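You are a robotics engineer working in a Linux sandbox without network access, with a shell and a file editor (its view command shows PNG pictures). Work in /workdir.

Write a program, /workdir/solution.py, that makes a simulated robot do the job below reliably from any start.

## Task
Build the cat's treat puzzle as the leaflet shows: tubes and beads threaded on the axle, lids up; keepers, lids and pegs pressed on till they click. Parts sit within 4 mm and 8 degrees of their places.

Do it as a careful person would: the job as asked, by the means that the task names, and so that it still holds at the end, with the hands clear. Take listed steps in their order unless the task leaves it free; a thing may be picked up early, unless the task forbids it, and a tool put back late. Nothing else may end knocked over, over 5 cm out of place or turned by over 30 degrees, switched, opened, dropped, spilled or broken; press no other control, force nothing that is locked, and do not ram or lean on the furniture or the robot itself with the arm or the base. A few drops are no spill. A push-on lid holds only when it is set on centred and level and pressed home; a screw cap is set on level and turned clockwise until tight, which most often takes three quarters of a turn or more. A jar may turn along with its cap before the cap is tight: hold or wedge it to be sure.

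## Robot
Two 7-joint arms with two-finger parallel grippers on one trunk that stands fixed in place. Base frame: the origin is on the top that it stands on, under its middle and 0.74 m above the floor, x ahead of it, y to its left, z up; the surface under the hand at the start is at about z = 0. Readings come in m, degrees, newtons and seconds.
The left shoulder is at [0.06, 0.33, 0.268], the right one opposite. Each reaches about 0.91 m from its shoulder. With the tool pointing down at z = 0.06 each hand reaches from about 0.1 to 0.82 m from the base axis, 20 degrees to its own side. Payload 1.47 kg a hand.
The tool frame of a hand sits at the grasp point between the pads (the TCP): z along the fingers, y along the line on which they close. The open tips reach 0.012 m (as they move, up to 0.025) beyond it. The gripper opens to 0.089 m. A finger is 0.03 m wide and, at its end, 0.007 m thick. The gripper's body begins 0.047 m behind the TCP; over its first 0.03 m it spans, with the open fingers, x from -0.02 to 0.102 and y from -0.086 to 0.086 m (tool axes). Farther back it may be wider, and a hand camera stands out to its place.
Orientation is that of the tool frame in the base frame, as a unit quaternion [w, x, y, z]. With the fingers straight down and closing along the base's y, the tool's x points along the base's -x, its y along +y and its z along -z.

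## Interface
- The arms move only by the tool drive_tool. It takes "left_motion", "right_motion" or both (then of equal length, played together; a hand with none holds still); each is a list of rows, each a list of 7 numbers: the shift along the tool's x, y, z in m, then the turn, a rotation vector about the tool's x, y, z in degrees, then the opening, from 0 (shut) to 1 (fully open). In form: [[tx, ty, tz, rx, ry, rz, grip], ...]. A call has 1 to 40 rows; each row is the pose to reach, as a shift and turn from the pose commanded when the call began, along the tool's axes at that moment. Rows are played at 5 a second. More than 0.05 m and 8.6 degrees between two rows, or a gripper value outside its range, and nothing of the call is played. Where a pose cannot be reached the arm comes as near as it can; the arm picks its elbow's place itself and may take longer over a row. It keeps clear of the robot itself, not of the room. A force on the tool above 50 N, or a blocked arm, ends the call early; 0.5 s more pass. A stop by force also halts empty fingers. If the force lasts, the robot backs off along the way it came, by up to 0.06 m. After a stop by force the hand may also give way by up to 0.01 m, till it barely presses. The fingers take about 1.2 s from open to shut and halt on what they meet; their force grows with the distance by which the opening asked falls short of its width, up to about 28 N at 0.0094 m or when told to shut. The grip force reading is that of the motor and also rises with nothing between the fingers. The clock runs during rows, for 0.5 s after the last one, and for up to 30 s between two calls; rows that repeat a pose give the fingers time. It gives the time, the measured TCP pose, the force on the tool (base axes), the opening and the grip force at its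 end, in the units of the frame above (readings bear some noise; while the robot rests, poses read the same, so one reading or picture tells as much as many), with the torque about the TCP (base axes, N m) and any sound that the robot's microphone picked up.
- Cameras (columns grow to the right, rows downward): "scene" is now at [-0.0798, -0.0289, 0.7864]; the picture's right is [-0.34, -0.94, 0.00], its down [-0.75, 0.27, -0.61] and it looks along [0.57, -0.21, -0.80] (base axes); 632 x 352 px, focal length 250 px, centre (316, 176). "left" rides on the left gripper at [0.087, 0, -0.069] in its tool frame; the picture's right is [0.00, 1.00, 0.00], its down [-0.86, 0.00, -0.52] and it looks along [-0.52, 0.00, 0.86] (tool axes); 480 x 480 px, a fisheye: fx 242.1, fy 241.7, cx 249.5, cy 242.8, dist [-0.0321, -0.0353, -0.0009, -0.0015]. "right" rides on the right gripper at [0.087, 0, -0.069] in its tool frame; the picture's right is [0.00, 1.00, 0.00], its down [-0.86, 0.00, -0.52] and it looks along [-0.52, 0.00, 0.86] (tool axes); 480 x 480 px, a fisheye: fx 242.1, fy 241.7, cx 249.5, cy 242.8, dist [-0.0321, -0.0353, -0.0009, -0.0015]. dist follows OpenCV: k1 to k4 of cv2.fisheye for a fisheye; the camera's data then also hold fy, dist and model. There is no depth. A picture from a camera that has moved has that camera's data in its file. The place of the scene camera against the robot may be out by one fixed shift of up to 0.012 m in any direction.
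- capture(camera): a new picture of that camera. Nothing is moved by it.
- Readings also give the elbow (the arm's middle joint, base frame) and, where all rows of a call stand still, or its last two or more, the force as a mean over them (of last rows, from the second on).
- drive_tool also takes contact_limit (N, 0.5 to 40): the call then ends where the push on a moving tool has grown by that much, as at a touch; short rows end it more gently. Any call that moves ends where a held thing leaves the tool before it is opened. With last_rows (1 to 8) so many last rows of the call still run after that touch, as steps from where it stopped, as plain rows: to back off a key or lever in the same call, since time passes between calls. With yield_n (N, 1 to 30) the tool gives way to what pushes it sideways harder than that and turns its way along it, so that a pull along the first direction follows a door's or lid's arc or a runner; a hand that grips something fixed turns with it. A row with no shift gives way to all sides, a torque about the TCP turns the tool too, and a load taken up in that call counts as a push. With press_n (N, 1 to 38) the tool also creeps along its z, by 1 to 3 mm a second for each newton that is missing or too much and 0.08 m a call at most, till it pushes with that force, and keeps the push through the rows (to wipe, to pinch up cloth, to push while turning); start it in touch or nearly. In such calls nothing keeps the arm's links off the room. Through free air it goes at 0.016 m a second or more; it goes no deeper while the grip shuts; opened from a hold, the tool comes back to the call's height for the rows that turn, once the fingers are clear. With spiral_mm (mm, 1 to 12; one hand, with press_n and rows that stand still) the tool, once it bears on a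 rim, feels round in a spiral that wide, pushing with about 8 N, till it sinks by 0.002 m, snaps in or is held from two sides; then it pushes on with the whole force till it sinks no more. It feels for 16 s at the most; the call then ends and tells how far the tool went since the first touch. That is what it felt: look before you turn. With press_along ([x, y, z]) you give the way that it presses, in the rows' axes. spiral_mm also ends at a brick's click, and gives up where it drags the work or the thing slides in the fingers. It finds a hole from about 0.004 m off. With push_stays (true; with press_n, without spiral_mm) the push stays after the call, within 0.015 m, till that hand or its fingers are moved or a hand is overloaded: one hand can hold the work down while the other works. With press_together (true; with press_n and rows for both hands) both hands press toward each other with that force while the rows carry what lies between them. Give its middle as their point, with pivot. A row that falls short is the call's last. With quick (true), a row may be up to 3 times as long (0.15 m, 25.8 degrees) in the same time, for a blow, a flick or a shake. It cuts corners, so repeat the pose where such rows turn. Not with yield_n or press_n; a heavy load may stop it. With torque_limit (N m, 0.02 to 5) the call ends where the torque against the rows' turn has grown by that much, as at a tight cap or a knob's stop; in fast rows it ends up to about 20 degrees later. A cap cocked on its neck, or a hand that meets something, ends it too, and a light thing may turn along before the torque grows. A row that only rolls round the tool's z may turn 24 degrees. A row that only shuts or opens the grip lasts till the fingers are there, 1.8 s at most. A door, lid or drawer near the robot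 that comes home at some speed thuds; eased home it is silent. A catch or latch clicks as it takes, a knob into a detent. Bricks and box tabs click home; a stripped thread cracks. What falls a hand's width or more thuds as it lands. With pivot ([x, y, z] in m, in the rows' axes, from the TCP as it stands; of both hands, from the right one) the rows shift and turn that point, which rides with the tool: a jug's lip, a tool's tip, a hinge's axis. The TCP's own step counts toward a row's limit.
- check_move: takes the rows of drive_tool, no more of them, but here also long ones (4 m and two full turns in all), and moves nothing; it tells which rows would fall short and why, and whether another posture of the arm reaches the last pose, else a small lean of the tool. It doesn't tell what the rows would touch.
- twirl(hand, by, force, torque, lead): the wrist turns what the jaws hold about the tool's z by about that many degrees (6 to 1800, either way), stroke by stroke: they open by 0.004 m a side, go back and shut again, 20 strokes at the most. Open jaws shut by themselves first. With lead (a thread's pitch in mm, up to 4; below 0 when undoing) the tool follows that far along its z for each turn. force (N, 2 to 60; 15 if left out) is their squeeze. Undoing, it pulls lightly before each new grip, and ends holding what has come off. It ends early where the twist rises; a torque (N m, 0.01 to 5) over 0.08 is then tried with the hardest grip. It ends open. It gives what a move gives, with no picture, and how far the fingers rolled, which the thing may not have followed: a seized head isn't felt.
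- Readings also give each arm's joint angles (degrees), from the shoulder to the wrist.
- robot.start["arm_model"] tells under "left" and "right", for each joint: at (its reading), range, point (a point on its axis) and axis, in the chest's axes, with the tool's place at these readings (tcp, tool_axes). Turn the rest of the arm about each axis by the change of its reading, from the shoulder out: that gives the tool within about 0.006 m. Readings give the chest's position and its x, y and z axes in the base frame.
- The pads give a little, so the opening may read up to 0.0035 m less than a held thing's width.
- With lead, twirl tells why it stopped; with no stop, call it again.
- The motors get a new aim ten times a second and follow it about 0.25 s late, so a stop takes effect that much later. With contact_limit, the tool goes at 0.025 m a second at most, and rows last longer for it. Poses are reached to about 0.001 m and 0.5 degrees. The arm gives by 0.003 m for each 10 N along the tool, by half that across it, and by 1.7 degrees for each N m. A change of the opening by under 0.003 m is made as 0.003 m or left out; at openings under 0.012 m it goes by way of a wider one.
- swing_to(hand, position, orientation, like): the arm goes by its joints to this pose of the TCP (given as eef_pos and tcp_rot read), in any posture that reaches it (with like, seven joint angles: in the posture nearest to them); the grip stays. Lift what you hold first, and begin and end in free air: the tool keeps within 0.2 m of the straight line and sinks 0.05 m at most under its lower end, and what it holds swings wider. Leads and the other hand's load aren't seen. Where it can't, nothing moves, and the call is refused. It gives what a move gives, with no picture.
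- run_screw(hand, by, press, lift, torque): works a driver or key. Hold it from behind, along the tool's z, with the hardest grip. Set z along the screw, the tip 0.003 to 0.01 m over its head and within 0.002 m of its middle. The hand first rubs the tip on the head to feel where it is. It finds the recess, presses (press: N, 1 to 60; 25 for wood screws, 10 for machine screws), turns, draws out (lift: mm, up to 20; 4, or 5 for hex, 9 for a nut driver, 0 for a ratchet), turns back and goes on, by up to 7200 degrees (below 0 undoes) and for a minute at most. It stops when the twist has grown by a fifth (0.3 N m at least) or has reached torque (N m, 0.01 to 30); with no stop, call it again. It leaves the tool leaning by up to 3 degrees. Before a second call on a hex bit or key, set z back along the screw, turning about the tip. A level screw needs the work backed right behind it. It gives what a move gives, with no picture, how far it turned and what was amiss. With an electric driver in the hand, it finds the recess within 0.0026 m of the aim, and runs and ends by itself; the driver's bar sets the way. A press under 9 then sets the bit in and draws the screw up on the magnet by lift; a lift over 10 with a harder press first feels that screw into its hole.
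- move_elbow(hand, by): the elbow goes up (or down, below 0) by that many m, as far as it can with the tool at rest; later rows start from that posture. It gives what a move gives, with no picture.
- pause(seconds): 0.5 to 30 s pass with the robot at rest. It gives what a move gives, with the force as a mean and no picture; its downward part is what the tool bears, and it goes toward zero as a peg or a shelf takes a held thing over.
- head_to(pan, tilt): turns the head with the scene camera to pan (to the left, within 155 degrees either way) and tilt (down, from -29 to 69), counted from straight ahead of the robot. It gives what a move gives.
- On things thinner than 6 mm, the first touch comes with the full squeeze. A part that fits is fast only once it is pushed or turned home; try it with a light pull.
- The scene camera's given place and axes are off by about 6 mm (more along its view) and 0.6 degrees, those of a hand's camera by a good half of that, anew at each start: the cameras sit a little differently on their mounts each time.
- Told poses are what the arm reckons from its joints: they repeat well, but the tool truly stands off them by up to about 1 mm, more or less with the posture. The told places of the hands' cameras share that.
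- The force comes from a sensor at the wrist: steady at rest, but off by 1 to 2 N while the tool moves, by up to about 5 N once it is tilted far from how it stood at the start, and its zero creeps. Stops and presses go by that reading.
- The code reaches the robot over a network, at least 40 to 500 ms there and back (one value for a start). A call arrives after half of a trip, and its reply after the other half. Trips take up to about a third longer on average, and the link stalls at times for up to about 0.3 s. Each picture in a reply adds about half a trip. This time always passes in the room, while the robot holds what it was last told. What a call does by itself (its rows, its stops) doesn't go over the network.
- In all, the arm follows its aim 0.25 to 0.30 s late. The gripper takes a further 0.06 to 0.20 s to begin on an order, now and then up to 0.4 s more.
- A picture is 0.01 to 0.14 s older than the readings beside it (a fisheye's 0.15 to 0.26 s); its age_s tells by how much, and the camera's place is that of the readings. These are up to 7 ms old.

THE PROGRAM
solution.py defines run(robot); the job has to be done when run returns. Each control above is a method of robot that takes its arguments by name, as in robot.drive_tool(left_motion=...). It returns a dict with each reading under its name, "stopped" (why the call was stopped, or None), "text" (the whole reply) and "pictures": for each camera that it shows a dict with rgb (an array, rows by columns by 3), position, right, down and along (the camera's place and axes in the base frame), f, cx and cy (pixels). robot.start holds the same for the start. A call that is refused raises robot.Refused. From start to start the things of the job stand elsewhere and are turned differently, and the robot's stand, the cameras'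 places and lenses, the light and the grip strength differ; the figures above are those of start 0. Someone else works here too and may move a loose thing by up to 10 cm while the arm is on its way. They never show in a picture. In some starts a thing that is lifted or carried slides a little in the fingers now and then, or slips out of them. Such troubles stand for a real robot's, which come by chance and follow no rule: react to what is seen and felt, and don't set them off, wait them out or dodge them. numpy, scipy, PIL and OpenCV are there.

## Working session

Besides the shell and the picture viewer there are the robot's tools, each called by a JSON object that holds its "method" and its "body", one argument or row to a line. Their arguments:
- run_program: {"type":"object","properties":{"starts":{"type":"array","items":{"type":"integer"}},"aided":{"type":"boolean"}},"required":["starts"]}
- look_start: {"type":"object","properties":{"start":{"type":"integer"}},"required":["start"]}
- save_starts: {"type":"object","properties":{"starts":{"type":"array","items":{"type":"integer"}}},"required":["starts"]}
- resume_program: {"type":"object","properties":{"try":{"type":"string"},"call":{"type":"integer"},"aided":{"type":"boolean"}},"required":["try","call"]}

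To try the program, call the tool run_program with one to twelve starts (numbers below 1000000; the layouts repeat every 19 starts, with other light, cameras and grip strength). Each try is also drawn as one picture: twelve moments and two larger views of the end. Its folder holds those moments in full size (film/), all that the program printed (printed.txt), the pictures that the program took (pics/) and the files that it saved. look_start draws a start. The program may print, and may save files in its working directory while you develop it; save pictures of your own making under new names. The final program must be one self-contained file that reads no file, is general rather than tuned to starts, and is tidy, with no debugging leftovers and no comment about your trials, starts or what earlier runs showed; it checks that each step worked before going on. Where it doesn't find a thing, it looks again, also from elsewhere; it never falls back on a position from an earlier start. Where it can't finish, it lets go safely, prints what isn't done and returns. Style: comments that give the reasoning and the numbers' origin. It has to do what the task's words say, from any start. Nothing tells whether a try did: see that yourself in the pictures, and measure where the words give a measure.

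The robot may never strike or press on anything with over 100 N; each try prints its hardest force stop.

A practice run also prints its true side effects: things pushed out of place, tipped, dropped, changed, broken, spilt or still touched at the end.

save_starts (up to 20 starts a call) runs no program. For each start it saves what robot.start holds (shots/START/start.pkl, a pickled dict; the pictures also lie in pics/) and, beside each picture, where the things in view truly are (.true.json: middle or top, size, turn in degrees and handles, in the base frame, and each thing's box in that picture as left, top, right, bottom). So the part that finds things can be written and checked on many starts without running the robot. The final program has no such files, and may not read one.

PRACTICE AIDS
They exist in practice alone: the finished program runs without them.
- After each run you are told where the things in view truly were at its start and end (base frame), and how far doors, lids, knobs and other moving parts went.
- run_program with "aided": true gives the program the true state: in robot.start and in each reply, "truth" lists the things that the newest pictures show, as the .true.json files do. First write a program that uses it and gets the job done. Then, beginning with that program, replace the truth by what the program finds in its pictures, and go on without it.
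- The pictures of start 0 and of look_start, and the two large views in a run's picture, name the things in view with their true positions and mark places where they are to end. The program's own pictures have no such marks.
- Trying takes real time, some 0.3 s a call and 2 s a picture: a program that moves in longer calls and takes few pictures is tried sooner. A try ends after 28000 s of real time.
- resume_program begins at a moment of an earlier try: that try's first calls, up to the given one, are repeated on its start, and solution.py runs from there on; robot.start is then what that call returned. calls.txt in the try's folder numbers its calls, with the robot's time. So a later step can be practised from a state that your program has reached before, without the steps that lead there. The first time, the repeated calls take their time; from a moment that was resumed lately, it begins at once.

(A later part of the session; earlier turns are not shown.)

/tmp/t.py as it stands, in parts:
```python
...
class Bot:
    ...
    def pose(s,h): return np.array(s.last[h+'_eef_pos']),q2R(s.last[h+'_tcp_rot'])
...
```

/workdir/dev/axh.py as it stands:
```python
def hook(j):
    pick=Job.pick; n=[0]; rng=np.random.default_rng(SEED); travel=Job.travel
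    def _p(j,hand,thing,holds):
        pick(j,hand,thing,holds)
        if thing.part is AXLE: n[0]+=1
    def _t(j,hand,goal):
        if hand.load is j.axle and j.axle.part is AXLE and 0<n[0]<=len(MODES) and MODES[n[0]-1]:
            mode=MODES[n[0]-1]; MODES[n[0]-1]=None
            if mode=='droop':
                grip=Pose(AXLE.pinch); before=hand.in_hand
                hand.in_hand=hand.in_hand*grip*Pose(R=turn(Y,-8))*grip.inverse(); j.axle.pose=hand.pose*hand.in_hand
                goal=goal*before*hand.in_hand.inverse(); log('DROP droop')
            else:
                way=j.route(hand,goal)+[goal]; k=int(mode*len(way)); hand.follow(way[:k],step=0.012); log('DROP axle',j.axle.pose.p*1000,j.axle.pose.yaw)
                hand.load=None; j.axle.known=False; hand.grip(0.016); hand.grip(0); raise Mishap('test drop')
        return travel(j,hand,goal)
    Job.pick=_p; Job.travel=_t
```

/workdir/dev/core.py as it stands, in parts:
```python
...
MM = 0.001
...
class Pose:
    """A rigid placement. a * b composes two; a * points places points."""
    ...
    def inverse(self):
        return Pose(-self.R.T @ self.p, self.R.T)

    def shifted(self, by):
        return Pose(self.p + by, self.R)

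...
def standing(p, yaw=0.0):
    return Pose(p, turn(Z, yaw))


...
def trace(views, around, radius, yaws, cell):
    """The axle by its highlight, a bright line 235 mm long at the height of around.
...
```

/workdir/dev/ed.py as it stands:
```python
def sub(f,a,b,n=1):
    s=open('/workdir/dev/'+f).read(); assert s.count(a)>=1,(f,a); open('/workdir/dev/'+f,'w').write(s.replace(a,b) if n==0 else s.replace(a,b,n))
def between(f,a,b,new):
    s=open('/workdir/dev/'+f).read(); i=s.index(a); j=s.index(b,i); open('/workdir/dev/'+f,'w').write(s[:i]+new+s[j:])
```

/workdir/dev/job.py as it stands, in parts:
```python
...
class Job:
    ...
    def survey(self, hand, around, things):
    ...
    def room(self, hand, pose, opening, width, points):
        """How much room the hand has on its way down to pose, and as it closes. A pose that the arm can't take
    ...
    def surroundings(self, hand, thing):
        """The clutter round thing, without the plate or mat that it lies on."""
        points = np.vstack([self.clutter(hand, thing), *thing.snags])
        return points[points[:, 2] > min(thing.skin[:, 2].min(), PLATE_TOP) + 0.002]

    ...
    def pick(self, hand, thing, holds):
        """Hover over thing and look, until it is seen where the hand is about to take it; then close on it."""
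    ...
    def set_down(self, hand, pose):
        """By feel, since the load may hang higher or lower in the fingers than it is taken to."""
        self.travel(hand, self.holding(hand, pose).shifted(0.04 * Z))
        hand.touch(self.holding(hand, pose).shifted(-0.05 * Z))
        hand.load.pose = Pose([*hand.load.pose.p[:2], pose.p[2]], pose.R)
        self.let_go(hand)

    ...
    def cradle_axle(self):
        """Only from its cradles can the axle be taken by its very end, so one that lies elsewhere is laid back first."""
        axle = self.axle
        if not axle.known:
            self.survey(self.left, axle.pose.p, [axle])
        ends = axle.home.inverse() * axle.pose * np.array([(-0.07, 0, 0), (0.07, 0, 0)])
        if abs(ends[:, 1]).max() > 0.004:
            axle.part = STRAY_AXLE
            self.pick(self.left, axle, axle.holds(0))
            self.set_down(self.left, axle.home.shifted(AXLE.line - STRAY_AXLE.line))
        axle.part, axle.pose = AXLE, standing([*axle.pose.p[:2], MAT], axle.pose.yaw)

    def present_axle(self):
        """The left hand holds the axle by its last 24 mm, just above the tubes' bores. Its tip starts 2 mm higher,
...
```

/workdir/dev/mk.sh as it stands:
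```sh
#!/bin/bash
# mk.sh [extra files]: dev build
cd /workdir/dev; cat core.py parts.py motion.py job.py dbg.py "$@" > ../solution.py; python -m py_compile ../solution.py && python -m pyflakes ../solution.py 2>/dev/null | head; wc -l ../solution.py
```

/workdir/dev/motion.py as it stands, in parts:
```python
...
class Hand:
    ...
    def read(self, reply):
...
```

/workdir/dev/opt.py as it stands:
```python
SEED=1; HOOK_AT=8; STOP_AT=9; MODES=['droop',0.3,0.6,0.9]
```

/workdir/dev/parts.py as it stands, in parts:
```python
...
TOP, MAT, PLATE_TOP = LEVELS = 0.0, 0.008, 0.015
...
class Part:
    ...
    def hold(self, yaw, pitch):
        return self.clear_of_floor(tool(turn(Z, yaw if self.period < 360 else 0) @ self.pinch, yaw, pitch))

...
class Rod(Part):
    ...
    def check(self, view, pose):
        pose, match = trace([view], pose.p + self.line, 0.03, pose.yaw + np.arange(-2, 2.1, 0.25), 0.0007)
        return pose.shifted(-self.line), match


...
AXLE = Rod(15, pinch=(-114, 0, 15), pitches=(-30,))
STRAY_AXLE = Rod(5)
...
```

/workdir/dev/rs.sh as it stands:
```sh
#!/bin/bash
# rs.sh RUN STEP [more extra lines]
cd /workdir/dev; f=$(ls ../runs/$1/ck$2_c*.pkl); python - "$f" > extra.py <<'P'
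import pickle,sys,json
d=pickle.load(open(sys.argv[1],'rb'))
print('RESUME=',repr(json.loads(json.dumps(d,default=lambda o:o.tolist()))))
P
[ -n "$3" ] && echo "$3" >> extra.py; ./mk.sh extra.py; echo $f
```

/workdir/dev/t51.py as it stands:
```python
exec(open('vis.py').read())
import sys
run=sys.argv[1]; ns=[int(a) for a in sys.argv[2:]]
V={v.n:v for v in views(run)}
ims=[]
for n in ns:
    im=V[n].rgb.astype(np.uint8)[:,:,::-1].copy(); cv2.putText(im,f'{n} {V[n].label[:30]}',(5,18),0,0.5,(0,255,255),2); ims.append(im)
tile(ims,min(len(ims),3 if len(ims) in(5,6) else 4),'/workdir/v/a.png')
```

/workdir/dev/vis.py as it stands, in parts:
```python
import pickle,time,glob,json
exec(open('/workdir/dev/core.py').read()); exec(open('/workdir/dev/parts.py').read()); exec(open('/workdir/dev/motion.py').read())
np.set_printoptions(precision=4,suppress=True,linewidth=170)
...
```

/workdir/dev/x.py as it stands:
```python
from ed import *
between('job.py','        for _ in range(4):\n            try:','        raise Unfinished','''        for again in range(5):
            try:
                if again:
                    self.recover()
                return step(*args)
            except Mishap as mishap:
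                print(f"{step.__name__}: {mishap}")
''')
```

{"method": "resume_program", "body": {
  "try": "048_start56",
  "call": 127,
  "aided": true
}}

```text
start 56: the program ran to its end; ended at 407 s after 83 calls; force stops 0; side effects: none; picture: runs/049_start56/film.png
truly, at the start (base frame, m): cat puzzle base middle [0.527, -0.243, 0.021], turned 85.0 degrees; upright middle [0.445, -0.635, 0.072], turned 90.0 degrees; upright middle [0.525, -0.635, 0.072], turned -90.0 degrees; axle middle [0.521, 0.046, 0.023], turned -6.0 degrees; orange treat tube middle [0.53, 0.125, 0.052], turned 84.0 degrees; green treat tube middle [0.431, 0.136, 0.052], turned 84.0 degrees; purple treat tube middle [0.63, 0.114, 0.052], turned 84.0 degrees; spacer bead middle [0.635, -0.645, 0.018], turned 90.0 degrees; spacer bead middle [0.635, -0.585, 0.018], turned 90.0 degrees; paw cup middle [0.635, -0.495, 0.025], turned 90.0 degrees; axle keeper middle [0.445, -0.565, 0.016], turned 90.0 degrees; axle keeper middle [0.525, -0.565, 0.016], turned 90.0 degrees; tube lid middle [0.64, 0.204, 0.015], turned 84.0 degrees; tube lid middle [0.54, 0.215, 0.015], turned 84.0 degrees; tube lid middle [0.441, 0.226, 0.015], turned 84.0 degrees; maze peg middle [0.435, -0.51, 0.03], turned 90.0 degrees
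truly, at the end (base frame, m): cat puzzle base middle [0.526, -0.243, 0.021], turned 85.0 degrees; upright middle [0.467, -0.353, 0.079], turned 85.0 degrees; upright middle [0.486, -0.124, 0.079], turned -95.0 degrees; axle middle [0.261, 0.356, 0.008], turned -119.0 degrees; orange treat tube middle [0.531, 0.126, 0.052], turned 82.0 degrees; green treat tube middle [0.431, 0.136, 0.052], turned 83.0 degrees; purple treat tube middle [0.233, 0.262, 0.02], turned 61.0 degrees; spacer bead middle [0.635, -0.645, 0.018], turned 90.0 degrees; spacer bead middle [0.635, -0.585, 0.018], turned 90.0 degrees; paw cup middle [0.635, -0.495, 0.025], turned 90.0 degrees; axle keeper middle [0.445, -0.565, 0.016], turned 90.0 degrees; axle keeper middle [0.525, -0.565, 0.016], turned 90.0 degrees; tube lid middle [0.64, 0.204, 0.015], turned 84.0 degrees; tube lid middle [0.54, 0.215, 0.015], turned 84.0 degrees; tube lid middle [0.441, 0.226, 0.015], turned 84.0 degrees; maze peg middle [0.435, -0.51, 0.03], turned 90.0 degrees
407 Not done: first bead, green tube, second bead, pushing the axle on, orange tube, centring the axle, letting go of the axle, hanging the axle, spacing the tubes, first keeper, second keeper, lid on the orange tube, lid on the green tube, lid on the purple tube, peg 1, peg 2, peg 3, peg 4, cup, finding all parts in their places at the end
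407 end 83 calls 308 pics
```

```bash
cd /workdir/dev; r=$(ls ../runs | tail -1); echo $r; ./lg $r 0 600 'DROP|truth axle \[|truth (pur|gre|ora)|!!|pick |identified|rod|HEARD|STOP|SHORT' 60 130
```

```text
049_start56
c0 pick left purple tube w 40 room 19.4 heading 84 lean 0 tips z 44.1 snags 0 [0. 0. 60.]
c6 truth axle [0.521, 0.046, 0.023] yaw -6.0 tilt 0
c6 truth orange treat tube [0.53, 0.125, 0.052] yaw 84.0 tilt 0
c6 truth green treat tube [0.431, 0.136, 0.052] yaw 84.0 tilt 0
c6 truth purple treat tube [0.63, 0.114, 0.052] yaw 84.0 tilt 0
c11 STOP row 16 (left hand): touch muc None drive<touch<set_down<thread_tube
c13 pick left axle w 10 room -1.3 heading -6 lean 30 tips z 9.5 snags 0 [-113.4 11.9 30.5]
c18 truth purple treat tube [0.315, 0.14, 0.044] yaw 101.0 tilt 0
c18 rod m 0.98 true z [0.018, 0.028] vs truth [0.7 -0.1 0. -0.2]
c22 DROP droop
c30 truth axle [0.287, 0.307, 0.057] yaw -80.0 tilt 4
c39 truth axle [0.288, 0.305, 0.066] yaw -80.0 tilt 1
c43 pick right purple tube w 40 room 3.7 heading 100 lean 20 tips z 32.4 snags 0 [0. 0. 60.]
c54 truth purple treat tube [0.315, 0.145, 0.046] yaw 100.0 tilt 0
c83 !! Not done: first bead, green tube, second bead, pushing the axle on, orange tube, centring the axle, letting go of the axle,
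c83 !! end 83 calls 308 pics
```

```bash
cd /workdir/dev; sed -i 's/turn(Y,-8)/turn(Y,-13)/' axh.py; echo "SEED=1; HOOK_AT=8; STOP_AT=9; MODES=[0.3,0.6,0.9,'droop']
Job.retire=lambda j:None" > opt.py; ./rs.sh 048_start56 08 "$(cat axh.py opt.py)"
```

```text
2072 ../solution.py
../runs/048_start56/ck08_c127.pkl
```

{"method": "resume_program", "body": {
  "try": "048_start56",
  "call": 127,
  "aided": true
}}

```text
start 56: the program ran to its end; ended at 491 s after 154 calls; force stops 1, the hardest at 50 N; side effects: cz tube1 is still touched; picture: runs/050_start56/film.png
truly, at the start (base frame, m): cat puzzle base middle [0.527, -0.243, 0.021], turned 85.0 degrees; upright middle [0.445, -0.635, 0.072], turned 90.0 degrees; upright middle [0.525, -0.635, 0.072], turned -90.0 degrees; axle middle [0.521, 0.046, 0.023], turned -6.0 degrees; orange treat tube middle [0.53, 0.125, 0.052], turned 84.0 degrees; green treat tube middle [0.431, 0.136, 0.052], turned 84.0 degrees; purple treat tube middle [0.63, 0.114, 0.052], turned 84.0 degrees; spacer bead middle [0.635, -0.645, 0.018], turned 90.0 degrees; spacer bead middle [0.635, -0.585, 0.018], turned 90.0 degrees; paw cup middle [0.635, -0.495, 0.025], turned 90.0 degrees; axle keeper middle [0.445, -0.565, 0.016], turned 90.0 degrees; axle keeper middle [0.525, -0.565, 0.016], turned 90.0 degrees; tube lid middle [0.64, 0.204, 0.015], turned 84.0 degrees; tube lid middle [0.54, 0.215, 0.015], turned 84.0 degrees; tube lid middle [0.441, 0.226, 0.015], turned 84.0 degrees; maze peg middle [0.435, -0.51, 0.03], turned 90.0 degrees
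truly, at the end (base frame, m): cat puzzle base middle [0.526, -0.243, 0.021], turned 85.0 degrees; upright middle [0.467, -0.353, 0.079], turned 85.0 degrees; upright middle [0.486, -0.124, 0.079], turned -95.0 degrees; axle middle [0.431, 0.078, 0.013], turned -19.0 degrees; orange treat tube middle [0.53, 0.125, 0.052], turned 84.0 degrees; green treat tube middle [0.433, 0.145, 0.052], turned 77.0 degrees; purple treat tube middle [0.257, 0.149, 0.02], turned 82.0 degrees; spacer bead middle [0.635, -0.645, 0.018], turned 90.0 degrees; spacer bead middle [0.635, -0.585, 0.018], turned 90.0 degrees; paw cup middle [0.635, -0.495, 0.025], turned 90.0 degrees; axle keeper middle [0.445, -0.565, 0.016], turned 90.0 degrees; axle keeper middle [0.525, -0.565, 0.016], turned 90.0 degrees; tube lid middle [0.64, 0.204, 0.015], turned 84.0 degrees; tube lid middle [0.54, 0.215, 0.015], turned 84.0 degrees; tube lid middle [0.441, 0.226, 0.015], turned 84.0 degrees; maze peg middle [0.435, -0.51, 0.03], turned 90.0 degrees
303 thread_tube: test drop
324 thread_tube: the left arm fell short
342 thread_tube: the left arm fell short
366 thread_tube: the left arm fell short
389 thread_tube: the fingers met something beside the axle, or didn't close on it
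409 thread_tube: the fingers met something beside the axle, or didn't close on it
430 thread_tube: the fingers met something beside the axle, or didn't close on it
453 thread_tube: the fingers met something beside the axle, or didn't close on it
471 thread_tube: the left arm was stopped on its way
491 thread_tube: the fingers met something beside the axle, or didn't close on it
491 The hands are not clear.
491 Not done: purple tube, first bead, green tube, second bead, pushing the axle on, orange tube, centring the axle, letting go of the axle, hanging the axle, spacing the tubes, first keeper, second keeper, lid on the orange tube, lid on the green tube, lid on the purple tube, peg 1, peg 2, peg 3, peg 4, cup, finding all parts in their places at the end
491 end 154 calls 332 pics
```

```bash
cd /workdir/dev; r=$(ls ../runs | tail -1); echo $r; ./lg $r 14 600 'DROP|truth axle \[|truth (pur|gre|ora|tube)|!!|pick |identified|rod|HEARD|STOP|SHORT' 60 130
```

```text
050_start56
c18 truth purple treat tube [0.316, 0.14, 0.044] yaw 100.0 tilt 0
c18 rod m 0.98 true z [0.018, 0.028] vs truth [1.4 -0.2 0. -0.2]
c23 DROP axle [473.4 94.1 105.7] -28.074150618062692
c25 !! thread_tube: test drop
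c29 truth axle [0.431, 0.078, 0.013] yaw -19.0 tilt 135
c29 truth green treat tube [0.43, 0.141, 0.052] yaw 77.0 tilt 0
c29 truth purple treat tube [0.257, 0.149, 0.02] yaw 82.0 tilt 90
c33 identified axle#1 [426.5 79.1 8. ] -19 tilt 0
c33 pick left axle#1 w 10 room -13.4 heading -19 lean 0 tips z 9.5 snags 0 [0. 0. 26.4]
c37 rod m 0.99 true z [0.006, 0.02] tilt 135 vs truth [-10.1 2.3 10. 0.2]
c38 SHORT move<close_on<pick<cradle_axle<present_axle<thread_tube [-2.2 2.3 -5.4] [-0.5 0.4 -0. ] [48. 11. -13. 134. 3. 35. 14.]
c38 !! thread_tube: the left arm fell short
c45 identified axle#1 [428.9 78.8 8. ] -19 tilt 0
c45 pick left axle#1 w 10 room -13.9 heading -19 lean 0 tips z 9.5 snags 0 [0. 0. 26.4]
c49 rod m 0.99 true z [0.006, 0.02] tilt 135 vs truth [-9. 2.4 10. 0.3]
c50 SHORT move<close_on<pick<cradle_axle<present_axle<thread_tube [-2.4 2.3 -5.6] [-0.5 0.4 0.2] [44. 11. -9. 134. 2. 35. 15.]
c50 !! thread_tube: the left arm fell short
c51 SHORT put_back [2.3 -3. 5. ] [0.4 -0.4 -0.2] [44. 5. -9. 133. 1. 42. 15.]
c57 identified axle#1 [428.7 78.3 8. ] -19 tilt 0
c57 pick left axle#1 w 10 room -13.4 heading -19 lean 0 tips z 9.5 snags 0 [0. 0. 26.4]
c61 rod m 0.99 true z [0.006, 0.02] tilt 135 vs truth [-10.2 3.1 10. 0. ]
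c65 rod m 1.00 true z [0.006, 0.02] tilt 135 vs truth [-5.6 1.5 10. 0. ]
c66 SHORT move<close_on<pick<cradle_axle<present_axle<thread_tube [-1.1 2. -8. ] [-1.4 0.9 0.1] [18. 7. 10. 144. -95. 7. 101.]
c66 !! thread_tube: the left arm fell short
c67 SHORT put_back [-0.1 -3. 9. ] [1.5 -1.2 -0. ] [17. -2. 11. 151. -61. 4. 69.]
c70 truth green treat tube [0.433, 0.143, 0.052] yaw 76.0 tilt 0
c73 identified axle#1 [429.2 78.1 8. ] -19 tilt 0
c73 pick left axle#1 w 10 room -13.4 heading -19 lean 0 tips z 9.5 snags 0 [0. 0. 26.4]
c77 rod m 0.99 true z [0.006, 0.02] tilt 135 vs truth [-9.8 2.8 10. 0.2]
c80 rod m 0.99 true z [0.006, 0.02] tilt 135 vs truth [-9.1 2.6 10. 0.2]
c82 STOP row 2 (left hand): touch much None drive<touch<close_on<pick<cradle_axle<present_axle<thread_tu
c83 !! thread_tube: the fingers met something beside the axle, or didn't close on it
c90 identified axle#1 [429.5 78.2 8. ] -19 tilt 0
c90 pick left axle#1 w 10 room -13.4 heading -19 lean 15 tips z 9.5 snags 4 [0. 0. 29.4]
c94 rod m 0.99 true z [0.006, 0.02] tilt 135 vs truth [-9. 2. 10. -0.1]
c96 STOP row 2 (left hand): touch much None drive<touch<close_on<pick<cradle_axle<present_axle<thread_tu
c97 !! thread_tube: the fingers met something beside the axle, or didn't close on it
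c104 identified axle#1 [429. 78.9 8. ] -19 tilt 0
c104 pick left axle#1 w 10 room -13.9 heading -19 lean 15 tips z 9.5 snags 8 [0. 0. 29.4]
c108 rod m 0.99 true z [0.006, 0.02] tilt 135 vs truth [-7.5 2.1 10. 0. ]
c110 STOP row 2 (left hand): touch much None drive<touch<close_on<pick<cradle_axle<present_axle<thread_tu
c111 !! thread_tube: the fingers met something beside the axle, or didn't close on it
c118 identified axle#1 [429.2 78.3 8. ] -19 tilt 0
c118 pick left axle#1 w 10 room -13.5 heading -19 lean 0 tips z 9.5 snags 12 [0. 0. 26.4]
c122 rod m 0.99 true z [0.006, 0.02] tilt 135 vs truth [-9.7 3. 10. -0.1]
c125 rod m 0.99 true z [0.006, 0.02] tilt 135 vs truth [-8.4 2.6 10. 0.2]
c127 STOP row 2 (left hand): touch much None drive<touch<close_on<pick<cradle_axle<present_axle<thread_tu
c128 !! thread_tube: the fingers met something beside the axle, or didn't close on it
c135 identified axle#1 [429.5 79.2 8. ] -19 tilt 0
c135 pick left axle#1 w 10 room -13.7 heading -19 lean 15 tips z 9.5 snags 16 [0. 0. 29.4]
c139 rod m 0.99 true z [0.006, 0.02] tilt 135 vs truth [-7.2 1.7 10. 0.1]
c140 STOP row 2 (left hand): the force on the tool passed its limit a None drive<follow<move<close_on<pick<cradle_axle<present_axl
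c140 !! thread_tube: the left arm was stopped on its way
c147 identified axle#1 [428.9 79.1 8. ] -19 tilt 0
c147 pick left axle#1 w 10 room -14.1 heading -19 lean 15 tips z 9.5 snags 16 [0. 0. 29.4]
c151 rod m 0.99 true z [0.006, 0.02] tilt 135 vs truth [-8.3 2.5 10. 0. ]
c153 STOP row 2 (left hand): touch much None drive<touch<close_on<pick<cradle_axle<present_axle<thread_tu
c154 !! thread_tube: the fingers met something beside the axle, or didn't close on it
c154 !! The hands are not clear.
c154 !! Not done: purple tube, first bead, green tube, second bead, pushing the axle on, orange tube, centring the axle, letting g
... 1 more
```

```bash
cd /workdir/dev; python t51.py 050_start56 303 304 305; ./lg 050_start56 19 30 . 20 120
```

```text
c20 touch close_on<pick<present_ short 0.4 [408.7 57.8 38.9] F [0.5 -0.1 0. ]
c21 grip 0.000 w 0.0096 F [0.5 0.2 0.1] J [55 12 -19 142 -90 11 119]
c23 DROP axle [473.4 94.1 105.7] -28.074150618062692
c24 grip 0.016 w 0.0159 F [0.2 -0.1 0.2] J [53 -28 -36 167 -62 11 47]
c25 grip 0.000 w 0.01 F [0.1 0.2 0.4] J [53 -28 -36 167 -62 11 47]
c25 !! thread_tube: test drop
c29 pic 303 l overlook<sweep<survey<cradle_axle<present_axle<thread_tube
c29 truth axle [0.431, 0.078, 0.013] yaw -19.0 tilt 135
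c29 truth green treat tube [0.43, 0.141, 0.052] yaw 77.0 tilt 0
c29 truth purple treat tube [0.257, 0.149, 0.02] yaw 82.0 tilt 90
```

View /workdir/v/a.png

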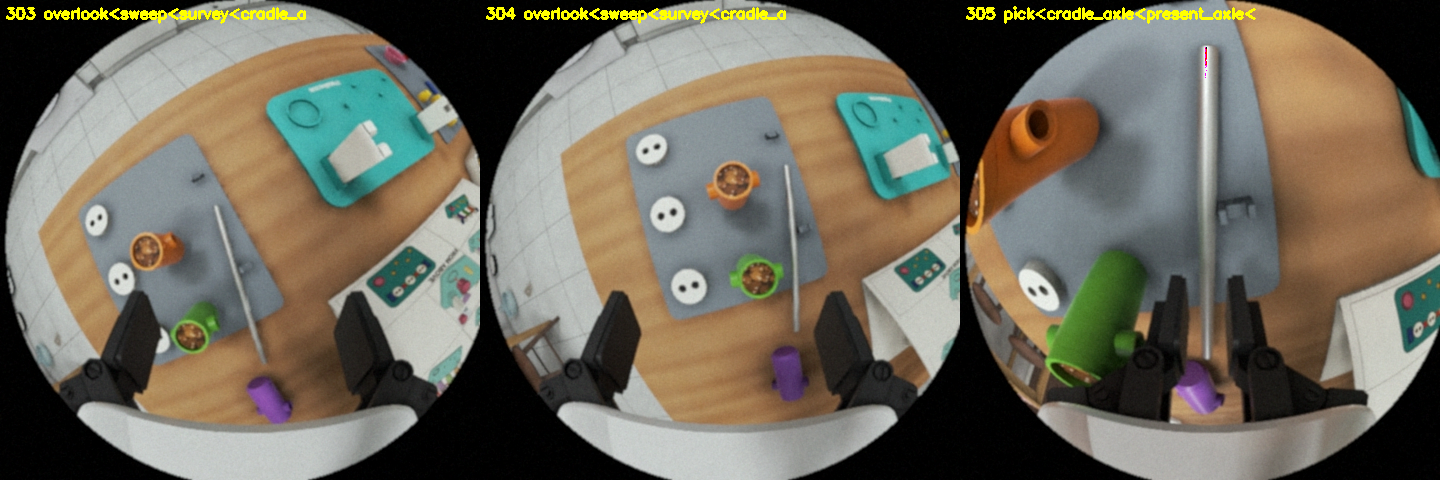

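```bash
cd /workdir/dev; python - <<'E'
exec(open('ed.py').read())
sub('job.py','''            axle.part = STRAY_AXLE
            self.pick(self.left, axle, axle.holds(0))
            self.set_down(self.left, axle.home.shifted(AXLE.line - STRAY_AXLE.line))
''','''            axle.part, cradled = STRAY_AXLE, axle.home.shifted(AXLE.line - STRAY_AXLE.line)
            holds = [hold.shifted(along * MM * X) for hold in axle.holds(0) for along in (40, -40, 20, -20, 0, 98, -98)]
            points = self.surroundings(self.left, axle)
            holds = [hold for hold in holds if self.room(self.left, cradled * hold, 0.028, 0.01, points) > 0]
            self.pick(self.left, axle, holds)
            self.set_down(self.left, cradled)
''')
E
sed -i 's/hand.grip(0.016); hand.grip(0)/hand.grip(0.04); hand.calm(); hand.grip(0)/' axh.py;  ./rs.sh 048_start56 08 "$(cat axh.py opt.py)"
```

```text
2075 ../solution.py
../runs/048_start56/ck08_c127.pkl
```

{"method": "resume_program", "body": {
  "try": "048_start56",
  "call": 127,
  "aided": true
}}

```text
start 56: the program ran to its end; ended at 556 s after 180 calls; force stops 0; side effects: cz tube2 is still touched; picture: runs/051_start56/film.png
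truly, at the start (base frame, m): cat puzzle base middle [0.527, -0.243, 0.021], turned 85.0 degrees; upright middle [0.445, -0.635, 0.072], turned 90.0 degrees; upright middle [0.525, -0.635, 0.072], turned -90.0 degrees; axle middle [0.521, 0.046, 0.023], turned -6.0 degrees; orange treat tube middle [0.53, 0.125, 0.052], turned 84.0 degrees; green treat tube middle [0.431, 0.136, 0.052], turned 84.0 degrees; purple treat tube middle [0.63, 0.114, 0.052], turned 84.0 degrees; spacer bead middle [0.635, -0.645, 0.018], turned 90.0 degrees; spacer bead middle [0.635, -0.585, 0.018], turned 90.0 degrees; paw cup middle [0.635, -0.495, 0.025], turned 90.0 degrees; axle keeper middle [0.445, -0.565, 0.016], turned 90.0 degrees; axle keeper middle [0.525, -0.565, 0.016], turned 90.0 degrees; tube lid middle [0.64, 0.204, 0.015], turned 84.0 degrees; tube lid middle [0.54, 0.215, 0.015], turned 84.0 degrees; tube lid middle [0.441, 0.226, 0.015], turned 84.0 degrees; maze peg middle [0.435, -0.51, 0.03], turned 90.0 degrees
truly, at the end (base frame, m): cat puzzle base middle [0.526, -0.243, 0.021], turned 85.0 degrees; upright middle [0.467, -0.353, 0.079], turned 85.0 degrees; upright middle [0.486, -0.124, 0.079], turned -95.0 degrees; axle middle [0.4, 0.182, 0.013], turned -31.0 degrees; orange treat tube middle [0.53, 0.124, 0.052], turned 84.0 degrees; green treat tube middle [0.43, 0.135, 0.052], turned 84.0 degrees; purple treat tube middle [0.316, 0.139, 0.044], turned 99.0 degrees; spacer bead middle [0.635, -0.645, 0.018], turned 90.0 degrees; spacer bead middle [0.635, -0.585, 0.018], turned 90.0 degrees; paw cup middle [0.635, -0.495, 0.025], turned 90.0 degrees; axle keeper middle [0.445, -0.565, 0.016], turned 90.0 degrees; axle keeper middle [0.525, -0.565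, 0.016], turned 90.0 degrees; tube lid middle [0.639, 0.203, 0.015], turned 84.0 degrees; tube lid middle [0.54, 0.213, 0.015], turned 84.0 degrees; tube lid middle [0.441, 0.224, 0.015], turned 84.0 degrees; maze peg middle [0.435, -0.51, 0.03], turned 90.0 degrees
303 thread_tube: test drop
361 thread_tube: the fingers met something beside the axle, or didn't close on it
384 thread_tube: the fingers met something beside the axle, or didn't close on it
407 thread_tube: the fingers met something beside the axle, or didn't close on it
430 thread_tube: the fingers met something beside the axle, or didn't close on it
454 thread_tube: the fingers met something beside the axle, or didn't close on it
490 thread_tube: test drop
512 thread_tube: the fingers met something beside the axle, or didn't close on it
534 thread_tube: the fingers met something beside the axle, or didn't close on it
556 thread_tube: the fingers met something beside the axle, or didn't close on it
556 The hands are not clear.
556 Not done: purple tube, first bead, green tube, second bead, pushing the axle on, orange tube, centring the axle, letting go of the axle, hanging the axle, spacing the tubes, first keeper, second keeper, lid on the orange tube, lid on the green tube, lid on the purple tube, peg 1, peg 2, peg 3, peg 4, cup, finding all parts in their places at the end
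556 end 180 calls 332 pics
```

```bash
cd /workdir/dev; r=$(ls ../runs | tail -1); echo $r; ./lg $r 14 600 'DROP|truth axle \[|truth (pur|gre|ora|tube)|!!|pick |identified|rod|HEARD|STOP|SHORT' 60 120
```

```text
051_start56
c18 truth purple treat tube [0.316, 0.14, 0.044] yaw 100.0 tilt 0
c18 rod m 0.98 true z [0.018, 0.028] vs truth [0.7 -0.1 0. -0.2]
c23 DROP axle [473.8 94.1 105.5] -28.08177680519155
c26 !! thread_tube: test drop
c30 truth axle [0.456, 0.069, 0.013] yaw -20.0 tilt 112
c34 identified axle#1 [453.2 69.7 8. ] -20 tilt 0
c34 pick left axle#1 w 10 room 1.5 heading -20 lean 0 tips z 9.5 snags 0 [92.3 -32.9 26.4]
c38 rod m 0.96 true z [0.007, 0.019] tilt 112 vs truth [-13.3 4.6 10. -0.3]
c41 rod m 0.96 true z [0.007, 0.019] tilt 112 vs truth [-13.9 4.9 10. 0.2]
c46 STOP row 16 (left hand): touch muc None drive<touch<set_down<cradle_axle<present_axle<thread_tube
c48 pick left axle w 10 room -1.5 heading -6 lean 30 tips z 9.5 snags 0 [-113.4 11.9 30.5]
c52 truth axle [0.539, 0.043, 0.023] yaw -6.0 tilt 112
c52 rod m 0.99 true z [0.017, 0.029] tilt 112 vs truth [0. 0.2 0. 0. ]
c55 rod m 0.99 true z [0.017, 0.029] tilt 112 vs truth [-0.7 0.3 0. 0. ]
c59 !! thread_tube: the fingers met something beside the axle, or didn't close on it
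c66 identified axle [537.3 43.4 8. ] -6 tilt 0
c66 pick left axle w 10 room -6.0 heading -6 lean 30 tips z 9.5 snags 4 [-113.4 11.9 30.5]
c70 rod m 0.99 true z [0.017, 0.029] tilt 112 vs truth [-0.3 0.2 0. 0. ]
c74 !! thread_tube: the fingers met something beside the axle, or didn't close on it
c81 identified axle [537.7 43.3 8. ] -6 tilt 0
c81 pick left axle w 10 room -6.0 heading -6 lean 30 tips z 9.5 snags 8 [-113.4 11.9 30.5]
c85 rod m 0.99 true z [0.017, 0.029] tilt 112 vs truth [0.1 0.2 0. 0. ]
c89 !! thread_tube: the fingers met something beside the axle, or didn't close on it
c96 identified axle [538.1 43.3 8. ] -6 tilt 0
c96 pick left axle w 10 room -6.0 heading -6 lean 30 tips z 9.5 snags 12 [-113.4 11.9 30.5]
c100 rod m 0.99 true z [0.017, 0.029] tilt 112 vs truth [0.4 -0.5 0. 0. ]
c104 !! thread_tube: the fingers met something beside the axle, or didn't close on it
c111 identified axle [538.4 42.6 8. ] -6 tilt 0
c111 pick left axle w 10 room -6.1 heading -6 lean 30 tips z 9.5 snags 16 [-113.4 11.9 30.5]
c115 rod m 0.99 true z [0.017, 0.029] tilt 112 vs truth [0.2 1.2 0. 0. ]
c119 !! thread_tube: the fingers met something beside the axle, or didn't close on it
c126 identified axle [539.2 43.2 8. ] -6 tilt 0
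c126 pick left axle w 10 room -6.5 heading -6 lean 30 tips z 9.5 snags 20 [-113.4 11.9 30.5]
c130 rod m 0.99 true z [0.017, 0.029] tilt 112 vs truth [-0.6 0.6 0. 0.2]
c135 DROP axle [441.9 197. 100.3] -50.078467868993776
c138 !! thread_tube: test drop
c142 truth axle [0.4, 0.182, 0.013] yaw -31.0 tilt 0
c145 identified axle#1 [399.4 183.4 8. ] -31 tilt 0
c145 pick left axle#1 w 10 room -5.1 heading -31 lean 15 tips z 9.5 snags 0 [-34.4 20.5 29.4]
c149 rod m 0.91 true z [0.008, 0.018] vs truth [-3. 2.8 10. 0.7]
c151 STOP row 4 (left hand): touch much None drive<touch<close_on<pick<cradle_axle<present_axle<thread_tu
c152 !! thread_tube: the fingers met something beside the axle, or didn't close on it
c159 identified axle#1 [400.4 182.8 8. ] -31 tilt 0
c159 pick left axle#1 w 10 room -5.4 heading -31 lean 15 tips z 9.5 snags 4 [-34.4 20.5 29.4]
c163 rod m 0.91 true z [0.008, 0.018] vs truth [-3.2 2.9 10. 0.7]
c165 STOP row 5 (left hand): touch much None drive<touch<close_on<pick<cradle_axle<present_axle<thread_tu
c166 !! thread_tube: the fingers met something beside the axle, or didn't close on it
c173 identified axle#1 [399.4 183.4 8. ] -31 tilt 0
c173 pick left axle#1 w 10 room -5.1 heading -31 lean 15 tips z 9.5 snags 8 [-34.4 20.5 29.4]
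c177 rod m 0.91 true z [0.008, 0.018] vs truth [-3. 2.8 10. 0.5]
c179 STOP row 5 (left hand): touch much None drive<touch<close_on<pick<cradle_axle<present_axle<thread_tu
c180 !! thread_tube: the fingers met something beside the axle, or didn't close on it
c180 !! The hands are not clear.
c180 !! Not done: purple tube, first bead, green tube, second bead, pushing the axle on, orange tube, centring the axle,
c180 !! end 180 calls 332 pics
```

```bash
cd /workdir/dev; python - <<'E'
exec(open('ed.py').read())
between('job.py','    def cradle_axle(self):','    def present_axle(self):','''    def cradle_axle(self):
        """Only from its cradles, with 35 mm standing out, can the axle be taken by its very end.
        One that lies otherwise is laid back first, 6 mm further out than it was."""
        axle, left = self.axle, self.left
        if not axle.known:
            self.survey(left, axle.pose.p, [axle])
        rests = axle.home.inverse() * axle.pose * np.array([(-0.07, 0, 0), (0.07, 0, 0)])
        if abs(rests[:, 1]).max() > 0.004 or abs(rests[0, 0] + 0.08) > 0.02:
            axle.part, axle.pose = STRAY_AXLE, axle.pose.shifted(axle.part.line - STRAY_AXLE.line)
            cradled, points = axle.home * Pose(AXLE.line - STRAY_AXLE.line - 0.006 * X), self.surroundings(left, axle)
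            holds = [hold.shifted(along * MM * X) for hold in axle.holds(0) for along in (40, -35, 20, -20, 0, -100, 104)]
            self.pick(left, axle, [hold for hold in holds if self.room(left, cradled * hold, 0.019, 0.01, points) > -0.003])
            self.set_down(left, cradled)
        axle.part, axle.pose = AXLE, standing([*axle.pose.p[:2], MAT], axle.pose.yaw)

''')
E
./rs.sh 048_start56 08 "$(cat axh.py opt.py)"
```

```text
2075 ../solution.py
../runs/048_start56/ck08_c127.pkl
```

{"method": "resume_program", "body": {
  "try": "048_start56",
  "call": 127,
  "aided": true
}}

```text
start 56: the program ran to its end; ended at 605 s after 215 calls; force stops 0; side effects: none; picture: runs/052_start56/film.png
truly, at the start (base frame, m): cat puzzle base middle [0.527, -0.243, 0.021], turned 85.0 degrees; upright middle [0.445, -0.635, 0.072], turned 90.0 degrees; upright middle [0.525, -0.635, 0.072], turned -90.0 degrees; axle middle [0.521, 0.046, 0.023], turned -6.0 degrees; orange treat tube middle [0.53, 0.125, 0.052], turned 84.0 degrees; green treat tube middle [0.431, 0.136, 0.052], turned 84.0 degrees; purple treat tube middle [0.63, 0.114, 0.052], turned 84.0 degrees; spacer bead middle [0.635, -0.645, 0.018], turned 90.0 degrees; spacer bead middle [0.635, -0.585, 0.018], turned 90.0 degrees; paw cup middle [0.635, -0.495, 0.025], turned 90.0 degrees; axle keeper middle [0.445, -0.565, 0.016], turned 90.0 degrees; axle keeper middle [0.525, -0.565, 0.016], turned 90.0 degrees; tube lid middle [0.64, 0.204, 0.015], turned 84.0 degrees; tube lid middle [0.54, 0.215, 0.015], turned 84.0 degrees; tube lid middle [0.441, 0.226, 0.015], turned 84.0 degrees; maze peg middle [0.435, -0.51, 0.03], turned 90.0 degrees
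truly, at the end (base frame, m): cat puzzle base middle [0.526, -0.243, 0.021], turned 85.0 degrees; upright middle [0.467, -0.353, 0.079], turned 85.0 degrees; upright middle [0.486, -0.124, 0.079], turned -95.0 degrees; axle middle [0.424, 0.187, 0.013], turned -54.0 degrees; orange treat tube middle [0.53, 0.125, 0.052], turned 84.0 degrees; green treat tube middle [0.43, 0.136, 0.052], turned 82.0 degrees; purple treat tube middle [0.316, 0.14, 0.044], turned 100.0 degrees; spacer bead middle [0.635, -0.645, 0.018], turned 90.0 degrees; spacer bead middle [0.635, -0.585, 0.018], turned 90.0 degrees; paw cup middle [0.635, -0.495, 0.025], turned 90.0 degrees; axle keeper middle [0.445, -0.565, 0.016], turned 90.0 degrees; axle keeper middle [0.525, -0.565, 0.016], turned 90.0 degrees; tube lid middle [0.64, 0.203, 0.015], turned 84.0 degrees; tube lid middle [0.54, 0.214, 0.015], turned 84.0 degrees; tube lid middle [0.44, 0.225, 0.015], turned 84.0 degrees; maze peg middle [0.435, -0.51, 0.03], turned 90.0 degrees
305 thread_tube: test drop
380 thread_tube: test drop
407 thread_tube: the axle is not where it seemed to be, or out of reach
436 thread_tube: the axle is not where it seemed to be, or out of reach
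463 thread_tube: the axle is not where it seemed to be, or out of reach
493 thread_tube: the axle is not where it seemed to be, or out of reach
520 thread_tube: the axle is not where it seemed to be, or out of reach
548 thread_tube: the axle is not where it seemed to be, or out of reach
576 thread_tube: the axle is not where it seemed to be, or out of reach
605 thread_tube: the axle is not where it seemed to be, or out of reach
605 The hands are not clear.
605 Not done: purple tube, first bead, green tube, second bead, pushing the axle on, orange tube, centring the axle, letting go of the axle, hanging the axle, spacing the tubes, first keeper, second keeper, lid on the orange tube, lid on the green tube, lid on the purple tube, peg 1, peg 2, peg 3, peg 4, cup, finding all parts in their places at the end
605 end 215 calls 348 pics
```

```bash
cd /workdir/dev; r=$(ls ../runs | tail -1); echo $r; ./lg $r 22 600 'DROP|truth axle \[|truth (pur|gre|ora|tube)|!!|pick |identified|HEARD|SHORT' 50 110
```

```text
052_start56
c23 DROP axle [472.6 93.6 105.4] -28.229382347879852
c26 !! thread_tube: test drop
c30 truth axle [0.456, 0.068, 0.013] yaw -22.0 tilt 176
c34 identified axle#1 [453. 69.1 8. ] -22 tilt 0
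c34 pick left axle#1 w 10 room 8.9 heading -22 lean 0 tips z 9.5 snags 0 [96.4 -39. 26.4]
c48 pick left axle w 10 room 0.1 heading -6 lean 30 tips z 9.5 snags 0 [-113.4 11.9 30.5]
c52 truth axle [0.533, 0.044, 0.023] yaw -6.0 tilt 180
c62 DROP axle [438.7 196.8 100.2] -50.42580454209359
c65 !! thread_tube: test drop
c69 truth axle [0.424, 0.187, 0.013] yaw -54.0 tilt 113
c72 identified axle#1 [422.6 190. 8. ] -54 tilt 0
c72 pick left axle#1 w 10 room 19.4 heading -54 lean 0 tips z 9.5 snags 0 [-58.2 81.3 26.4]
c84 !! thread_tube: the axle is not where it seemed to be, or out of reach
c91 identified axle#1 [423.2 189.3 8. ] -54 tilt 0
c91 pick left axle#1 w 10 room 18.4 heading -54 lean 0 tips z 9.5 snags 0 [-58.2 81.3 26.4]
c103 !! thread_tube: the axle is not where it seemed to be, or out of reach
c110 identified axle#1 [425. 188. 8.] -54 tilt 0
c110 pick left axle#1 w 10 room 16.4 heading -54 lean 0 tips z 9.5 snags 0 [-58.2 81.3 26.4]
c121 !! thread_tube: the axle is not where it seemed to be, or out of reach
c128 identified axle#1 [423.9 188.7 8. ] -54 tilt 0
c128 pick left axle#1 w 10 room 17.5 heading -54 lean 0 tips z 9.5 snags 0 [-58.2 81.3 26.4]
c140 !! thread_tube: the axle is not where it seemed to be, or out of reach
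c147 identified axle#1 [422.9 189.5 8. ] -54 tilt 0
c147 pick left axle#1 w 10 room 18.8 heading -54 lean 0 tips z 9.5 snags 0 [-58.2 81.3 26.4]
c158 !! thread_tube: the axle is not where it seemed to be, or out of reach
c166 identified axle#1 [424.2 188. 8. ] -54 tilt 0
c166 pick left axle#1 w 10 room 16.8 heading -54 lean 0 tips z 9.5 snags 0 [-58.2 81.3 26.4]
c177 !! thread_tube: the axle is not where it seemed to be, or out of reach
c184 identified axle#1 [424.2 188.4 8. ] -54 tilt 0
c184 pick left axle#1 w 10 room 17.1 heading -54 lean 0 tips z 9.5 snags 0 [-58.2 81.3 26.4]
c196 !! thread_tube: the axle is not where it seemed to be, or out of reach
c203 identified axle#1 [424.1 188.2 8. ] -54 tilt 0
c203 pick left axle#1 w 10 room 17.0 heading -54 lean 0 tips z 9.5 snags 0 [-58.2 81.3 26.4]
c215 !! thread_tube: the axle is not where it seemed to be, or out of reach
c215 !! The hands are not clear.
c215 !! Not done: purple tube, first bead, green tube, second bead, pushing the axle on, orange tube, centring
c215 !! end 215 calls 348 pics
```

```bash
cd /workdir/dev; ./lg 052_start56 72 84 'rod|pic ' 12 120; ./lg 052_start56 34 60 'rod' 12 120; python t51.py 052_start56 310 311 312; sed -i 's/^/ /;s/^ //' x.py
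```

```text
c72 pic 310 l overlook<sweep<survey<cradle_axle<present_axle<thread_tube
c76 pic 311 l pick<cradle_axle<present_axle<thread_tube
c76 rod m 0.77 true z [0.007, 0.019] tilt 113 vs truth [-19.2 27.3 10. 0.3]
c80 pic 312 l pick<cradle_axle<present_axle<thread_tube
c80 rod m 0.65 true z [0.007, 0.019] tilt 113 vs truth [-35.2 51.1 10. -0.7]
c84 pic 313 l pick<cradle_axle<present_axle<thread_tube
c84 rod m 0.80 true z [0.007, 0.019] tilt 113 vs truth [-28. 38.1 10. 1.1]
c38 rod m 0.96 true z [0.008, 0.018] tilt 176 vs truth [-14.9 5.3 10. -0.2]
c41 rod m 0.97 true z [0.008, 0.018] tilt 176 vs truth [-14.6 5.9 10. 0. ]
c52 rod m 0.99 true z [0.018, 0.028] tilt 180 vs truth [0.1 -0.2 0. -0.2]
c55 rod m 0.99 true z [0.018, 0.028] tilt 180 vs truth [-0.6 -0.1 0. 0. ]
```

View /workdir/v/a.png

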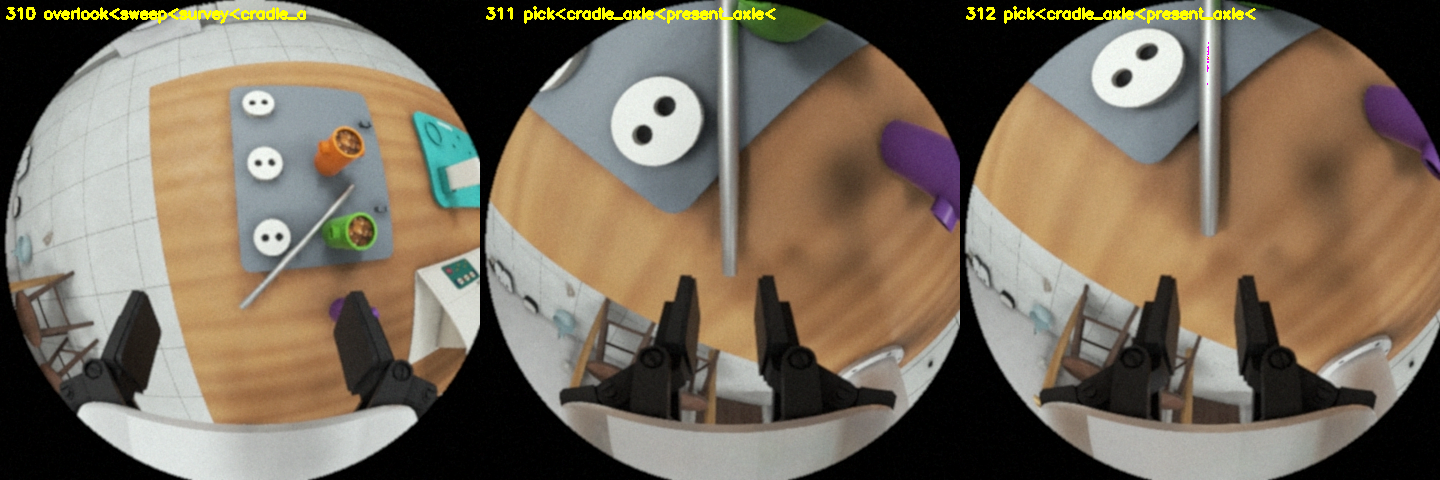

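```bash
cd /workdir/dev; python - <<'E'
exec(open('ed.py').read())
sub('parts.py','''        pose, match = trace([view], pose.p + self.line, 0.03, pose.yaw + np.arange(-2, 2.1, 0.25), 0.0007)
        return pose.shifted(-self.line), match
''','''        """Only the hand that leans over its end sees all of it, and so can tell its place along its length."""
        seen, match = trace([view], pose.p + self.line, 0.03, pose.yaw + np.arange(-2, 2.1, 0.25), 0.0007)
        if self is not AXLE:
            seen = seen * Pose(seen.inverse() * pose.p * X)
        return seen.shifted(-self.line), match
''')
E
./rs.sh 048_start56 08 "$(cat axh.py opt.py)"
```

```text
2078 ../solution.py
../runs/048_start56/ck08_c127.pkl
```

{"method": "resume_program", "body": {
  "try": "048_start56",
  "call": 127,
  "aided": true
}}

```text
start 56: the program ran to its end; ended at 626 s after 199 calls; force stops 1, the hardest at 50 N; side effects: none; picture: runs/053_start56/film.png
truly, at the start (base frame, m): cat puzzle base middle [0.527, -0.243, 0.021], turned 85.0 degrees; upright middle [0.445, -0.635, 0.072], turned 90.0 degrees; upright middle [0.525, -0.635, 0.072], turned -90.0 degrees; axle middle [0.521, 0.046, 0.023], turned -6.0 degrees; orange treat tube middle [0.53, 0.125, 0.052], turned 84.0 degrees; green treat tube middle [0.431, 0.136, 0.052], turned 84.0 degrees; purple treat tube middle [0.63, 0.114, 0.052], turned 84.0 degrees; spacer bead middle [0.635, -0.645, 0.018], turned 90.0 degrees; spacer bead middle [0.635, -0.585, 0.018], turned 90.0 degrees; paw cup middle [0.635, -0.495, 0.025], turned 90.0 degrees; axle keeper middle [0.445, -0.565, 0.016], turned 90.0 degrees; axle keeper middle [0.525, -0.565, 0.016], turned 90.0 degrees; tube lid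 middle [0.64, 0.204, 0.015], turned 84.0 degrees; tube lid middle [0.54, 0.215, 0.015], turned 84.0 degrees; tube lid middle [0.441, 0.226, 0.015], turned 84.0 degrees; maze peg middle [0.435, -0.51, 0.03], turned 90.0 degrees
truly, at the end (base frame, m): cat puzzle base middle [0.526, -0.243, 0.021], turned 85.0 degrees; upright middle [0.467, -0.353, 0.079], turned 85.0 degrees; upright middle [0.486, -0.124, 0.079], turned -95.0 degrees; axle middle [0.294, 0.3, 0.005], turned -80.0 degrees; orange treat tube middle [0.53, 0.125, 0.052], turned 84.0 degrees; green treat tube middle [0.426, 0.135, 0.052], turned 87.0 degrees; purple treat tube middle [0.318, 0.138, 0.044], turned 98.0 degrees; spacer bead middle [0.635, -0.645, 0.018], turned 90.0 degrees; spacer bead middle [0.635, -0.585, 0.018], turned 90.0 degrees; paw cup middle [0.635, -0.495, 0.025], turned 90.0 degrees; axle keeper middle [0.445, -0.565, 0.016], turned 90.0 degrees; axle keeper middle [0.525, -0.565, 0.016], turned 90.0 degrees; tube lid middle [0.64, 0.203, 0.015], turned 84.0 degrees; tube lid middle [0.54, 0.214, 0.015], turned 84.0 degrees; tube lid middle [0.441, 0.225, 0.015], turned 84.0 degrees; maze peg middle [0.435, -0.51, 0.03], turned 90.0 degrees
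306 thread_tube: test drop
370 thread_tube: test drop
448 thread_tube: test drop
478 thread_tube: the fingers met something beside the axle, or didn't close on it
506 thread_tube: the fingers met something beside the axle, or didn't close on it
526 thread_tube: the left arm was stopped on its way
538 thread_tube: the fingers met something beside the axle, or didn't close on it
566 thread_tube: the fingers met something beside the axle, or didn't close on it
596 thread_tube: the fingers met something beside the axle, or didn't close on it
626 thread_tube: the fingers met something beside the axle, or didn't close on it
626 The hands are not clear.
626 Not done: purple tube, first bead, green tube, second bead, pushing the axle on, orange tube, centring the axle, letting go of the axle, hanging the axle, spacing the tubes, first keeper, second keeper, lid on the orange tube, lid on the green tube, lid on the purple tube, peg 1, peg 2, peg 3, peg 4, cup, finding all parts in their places at the end
626 end 199 calls 328 pics
```

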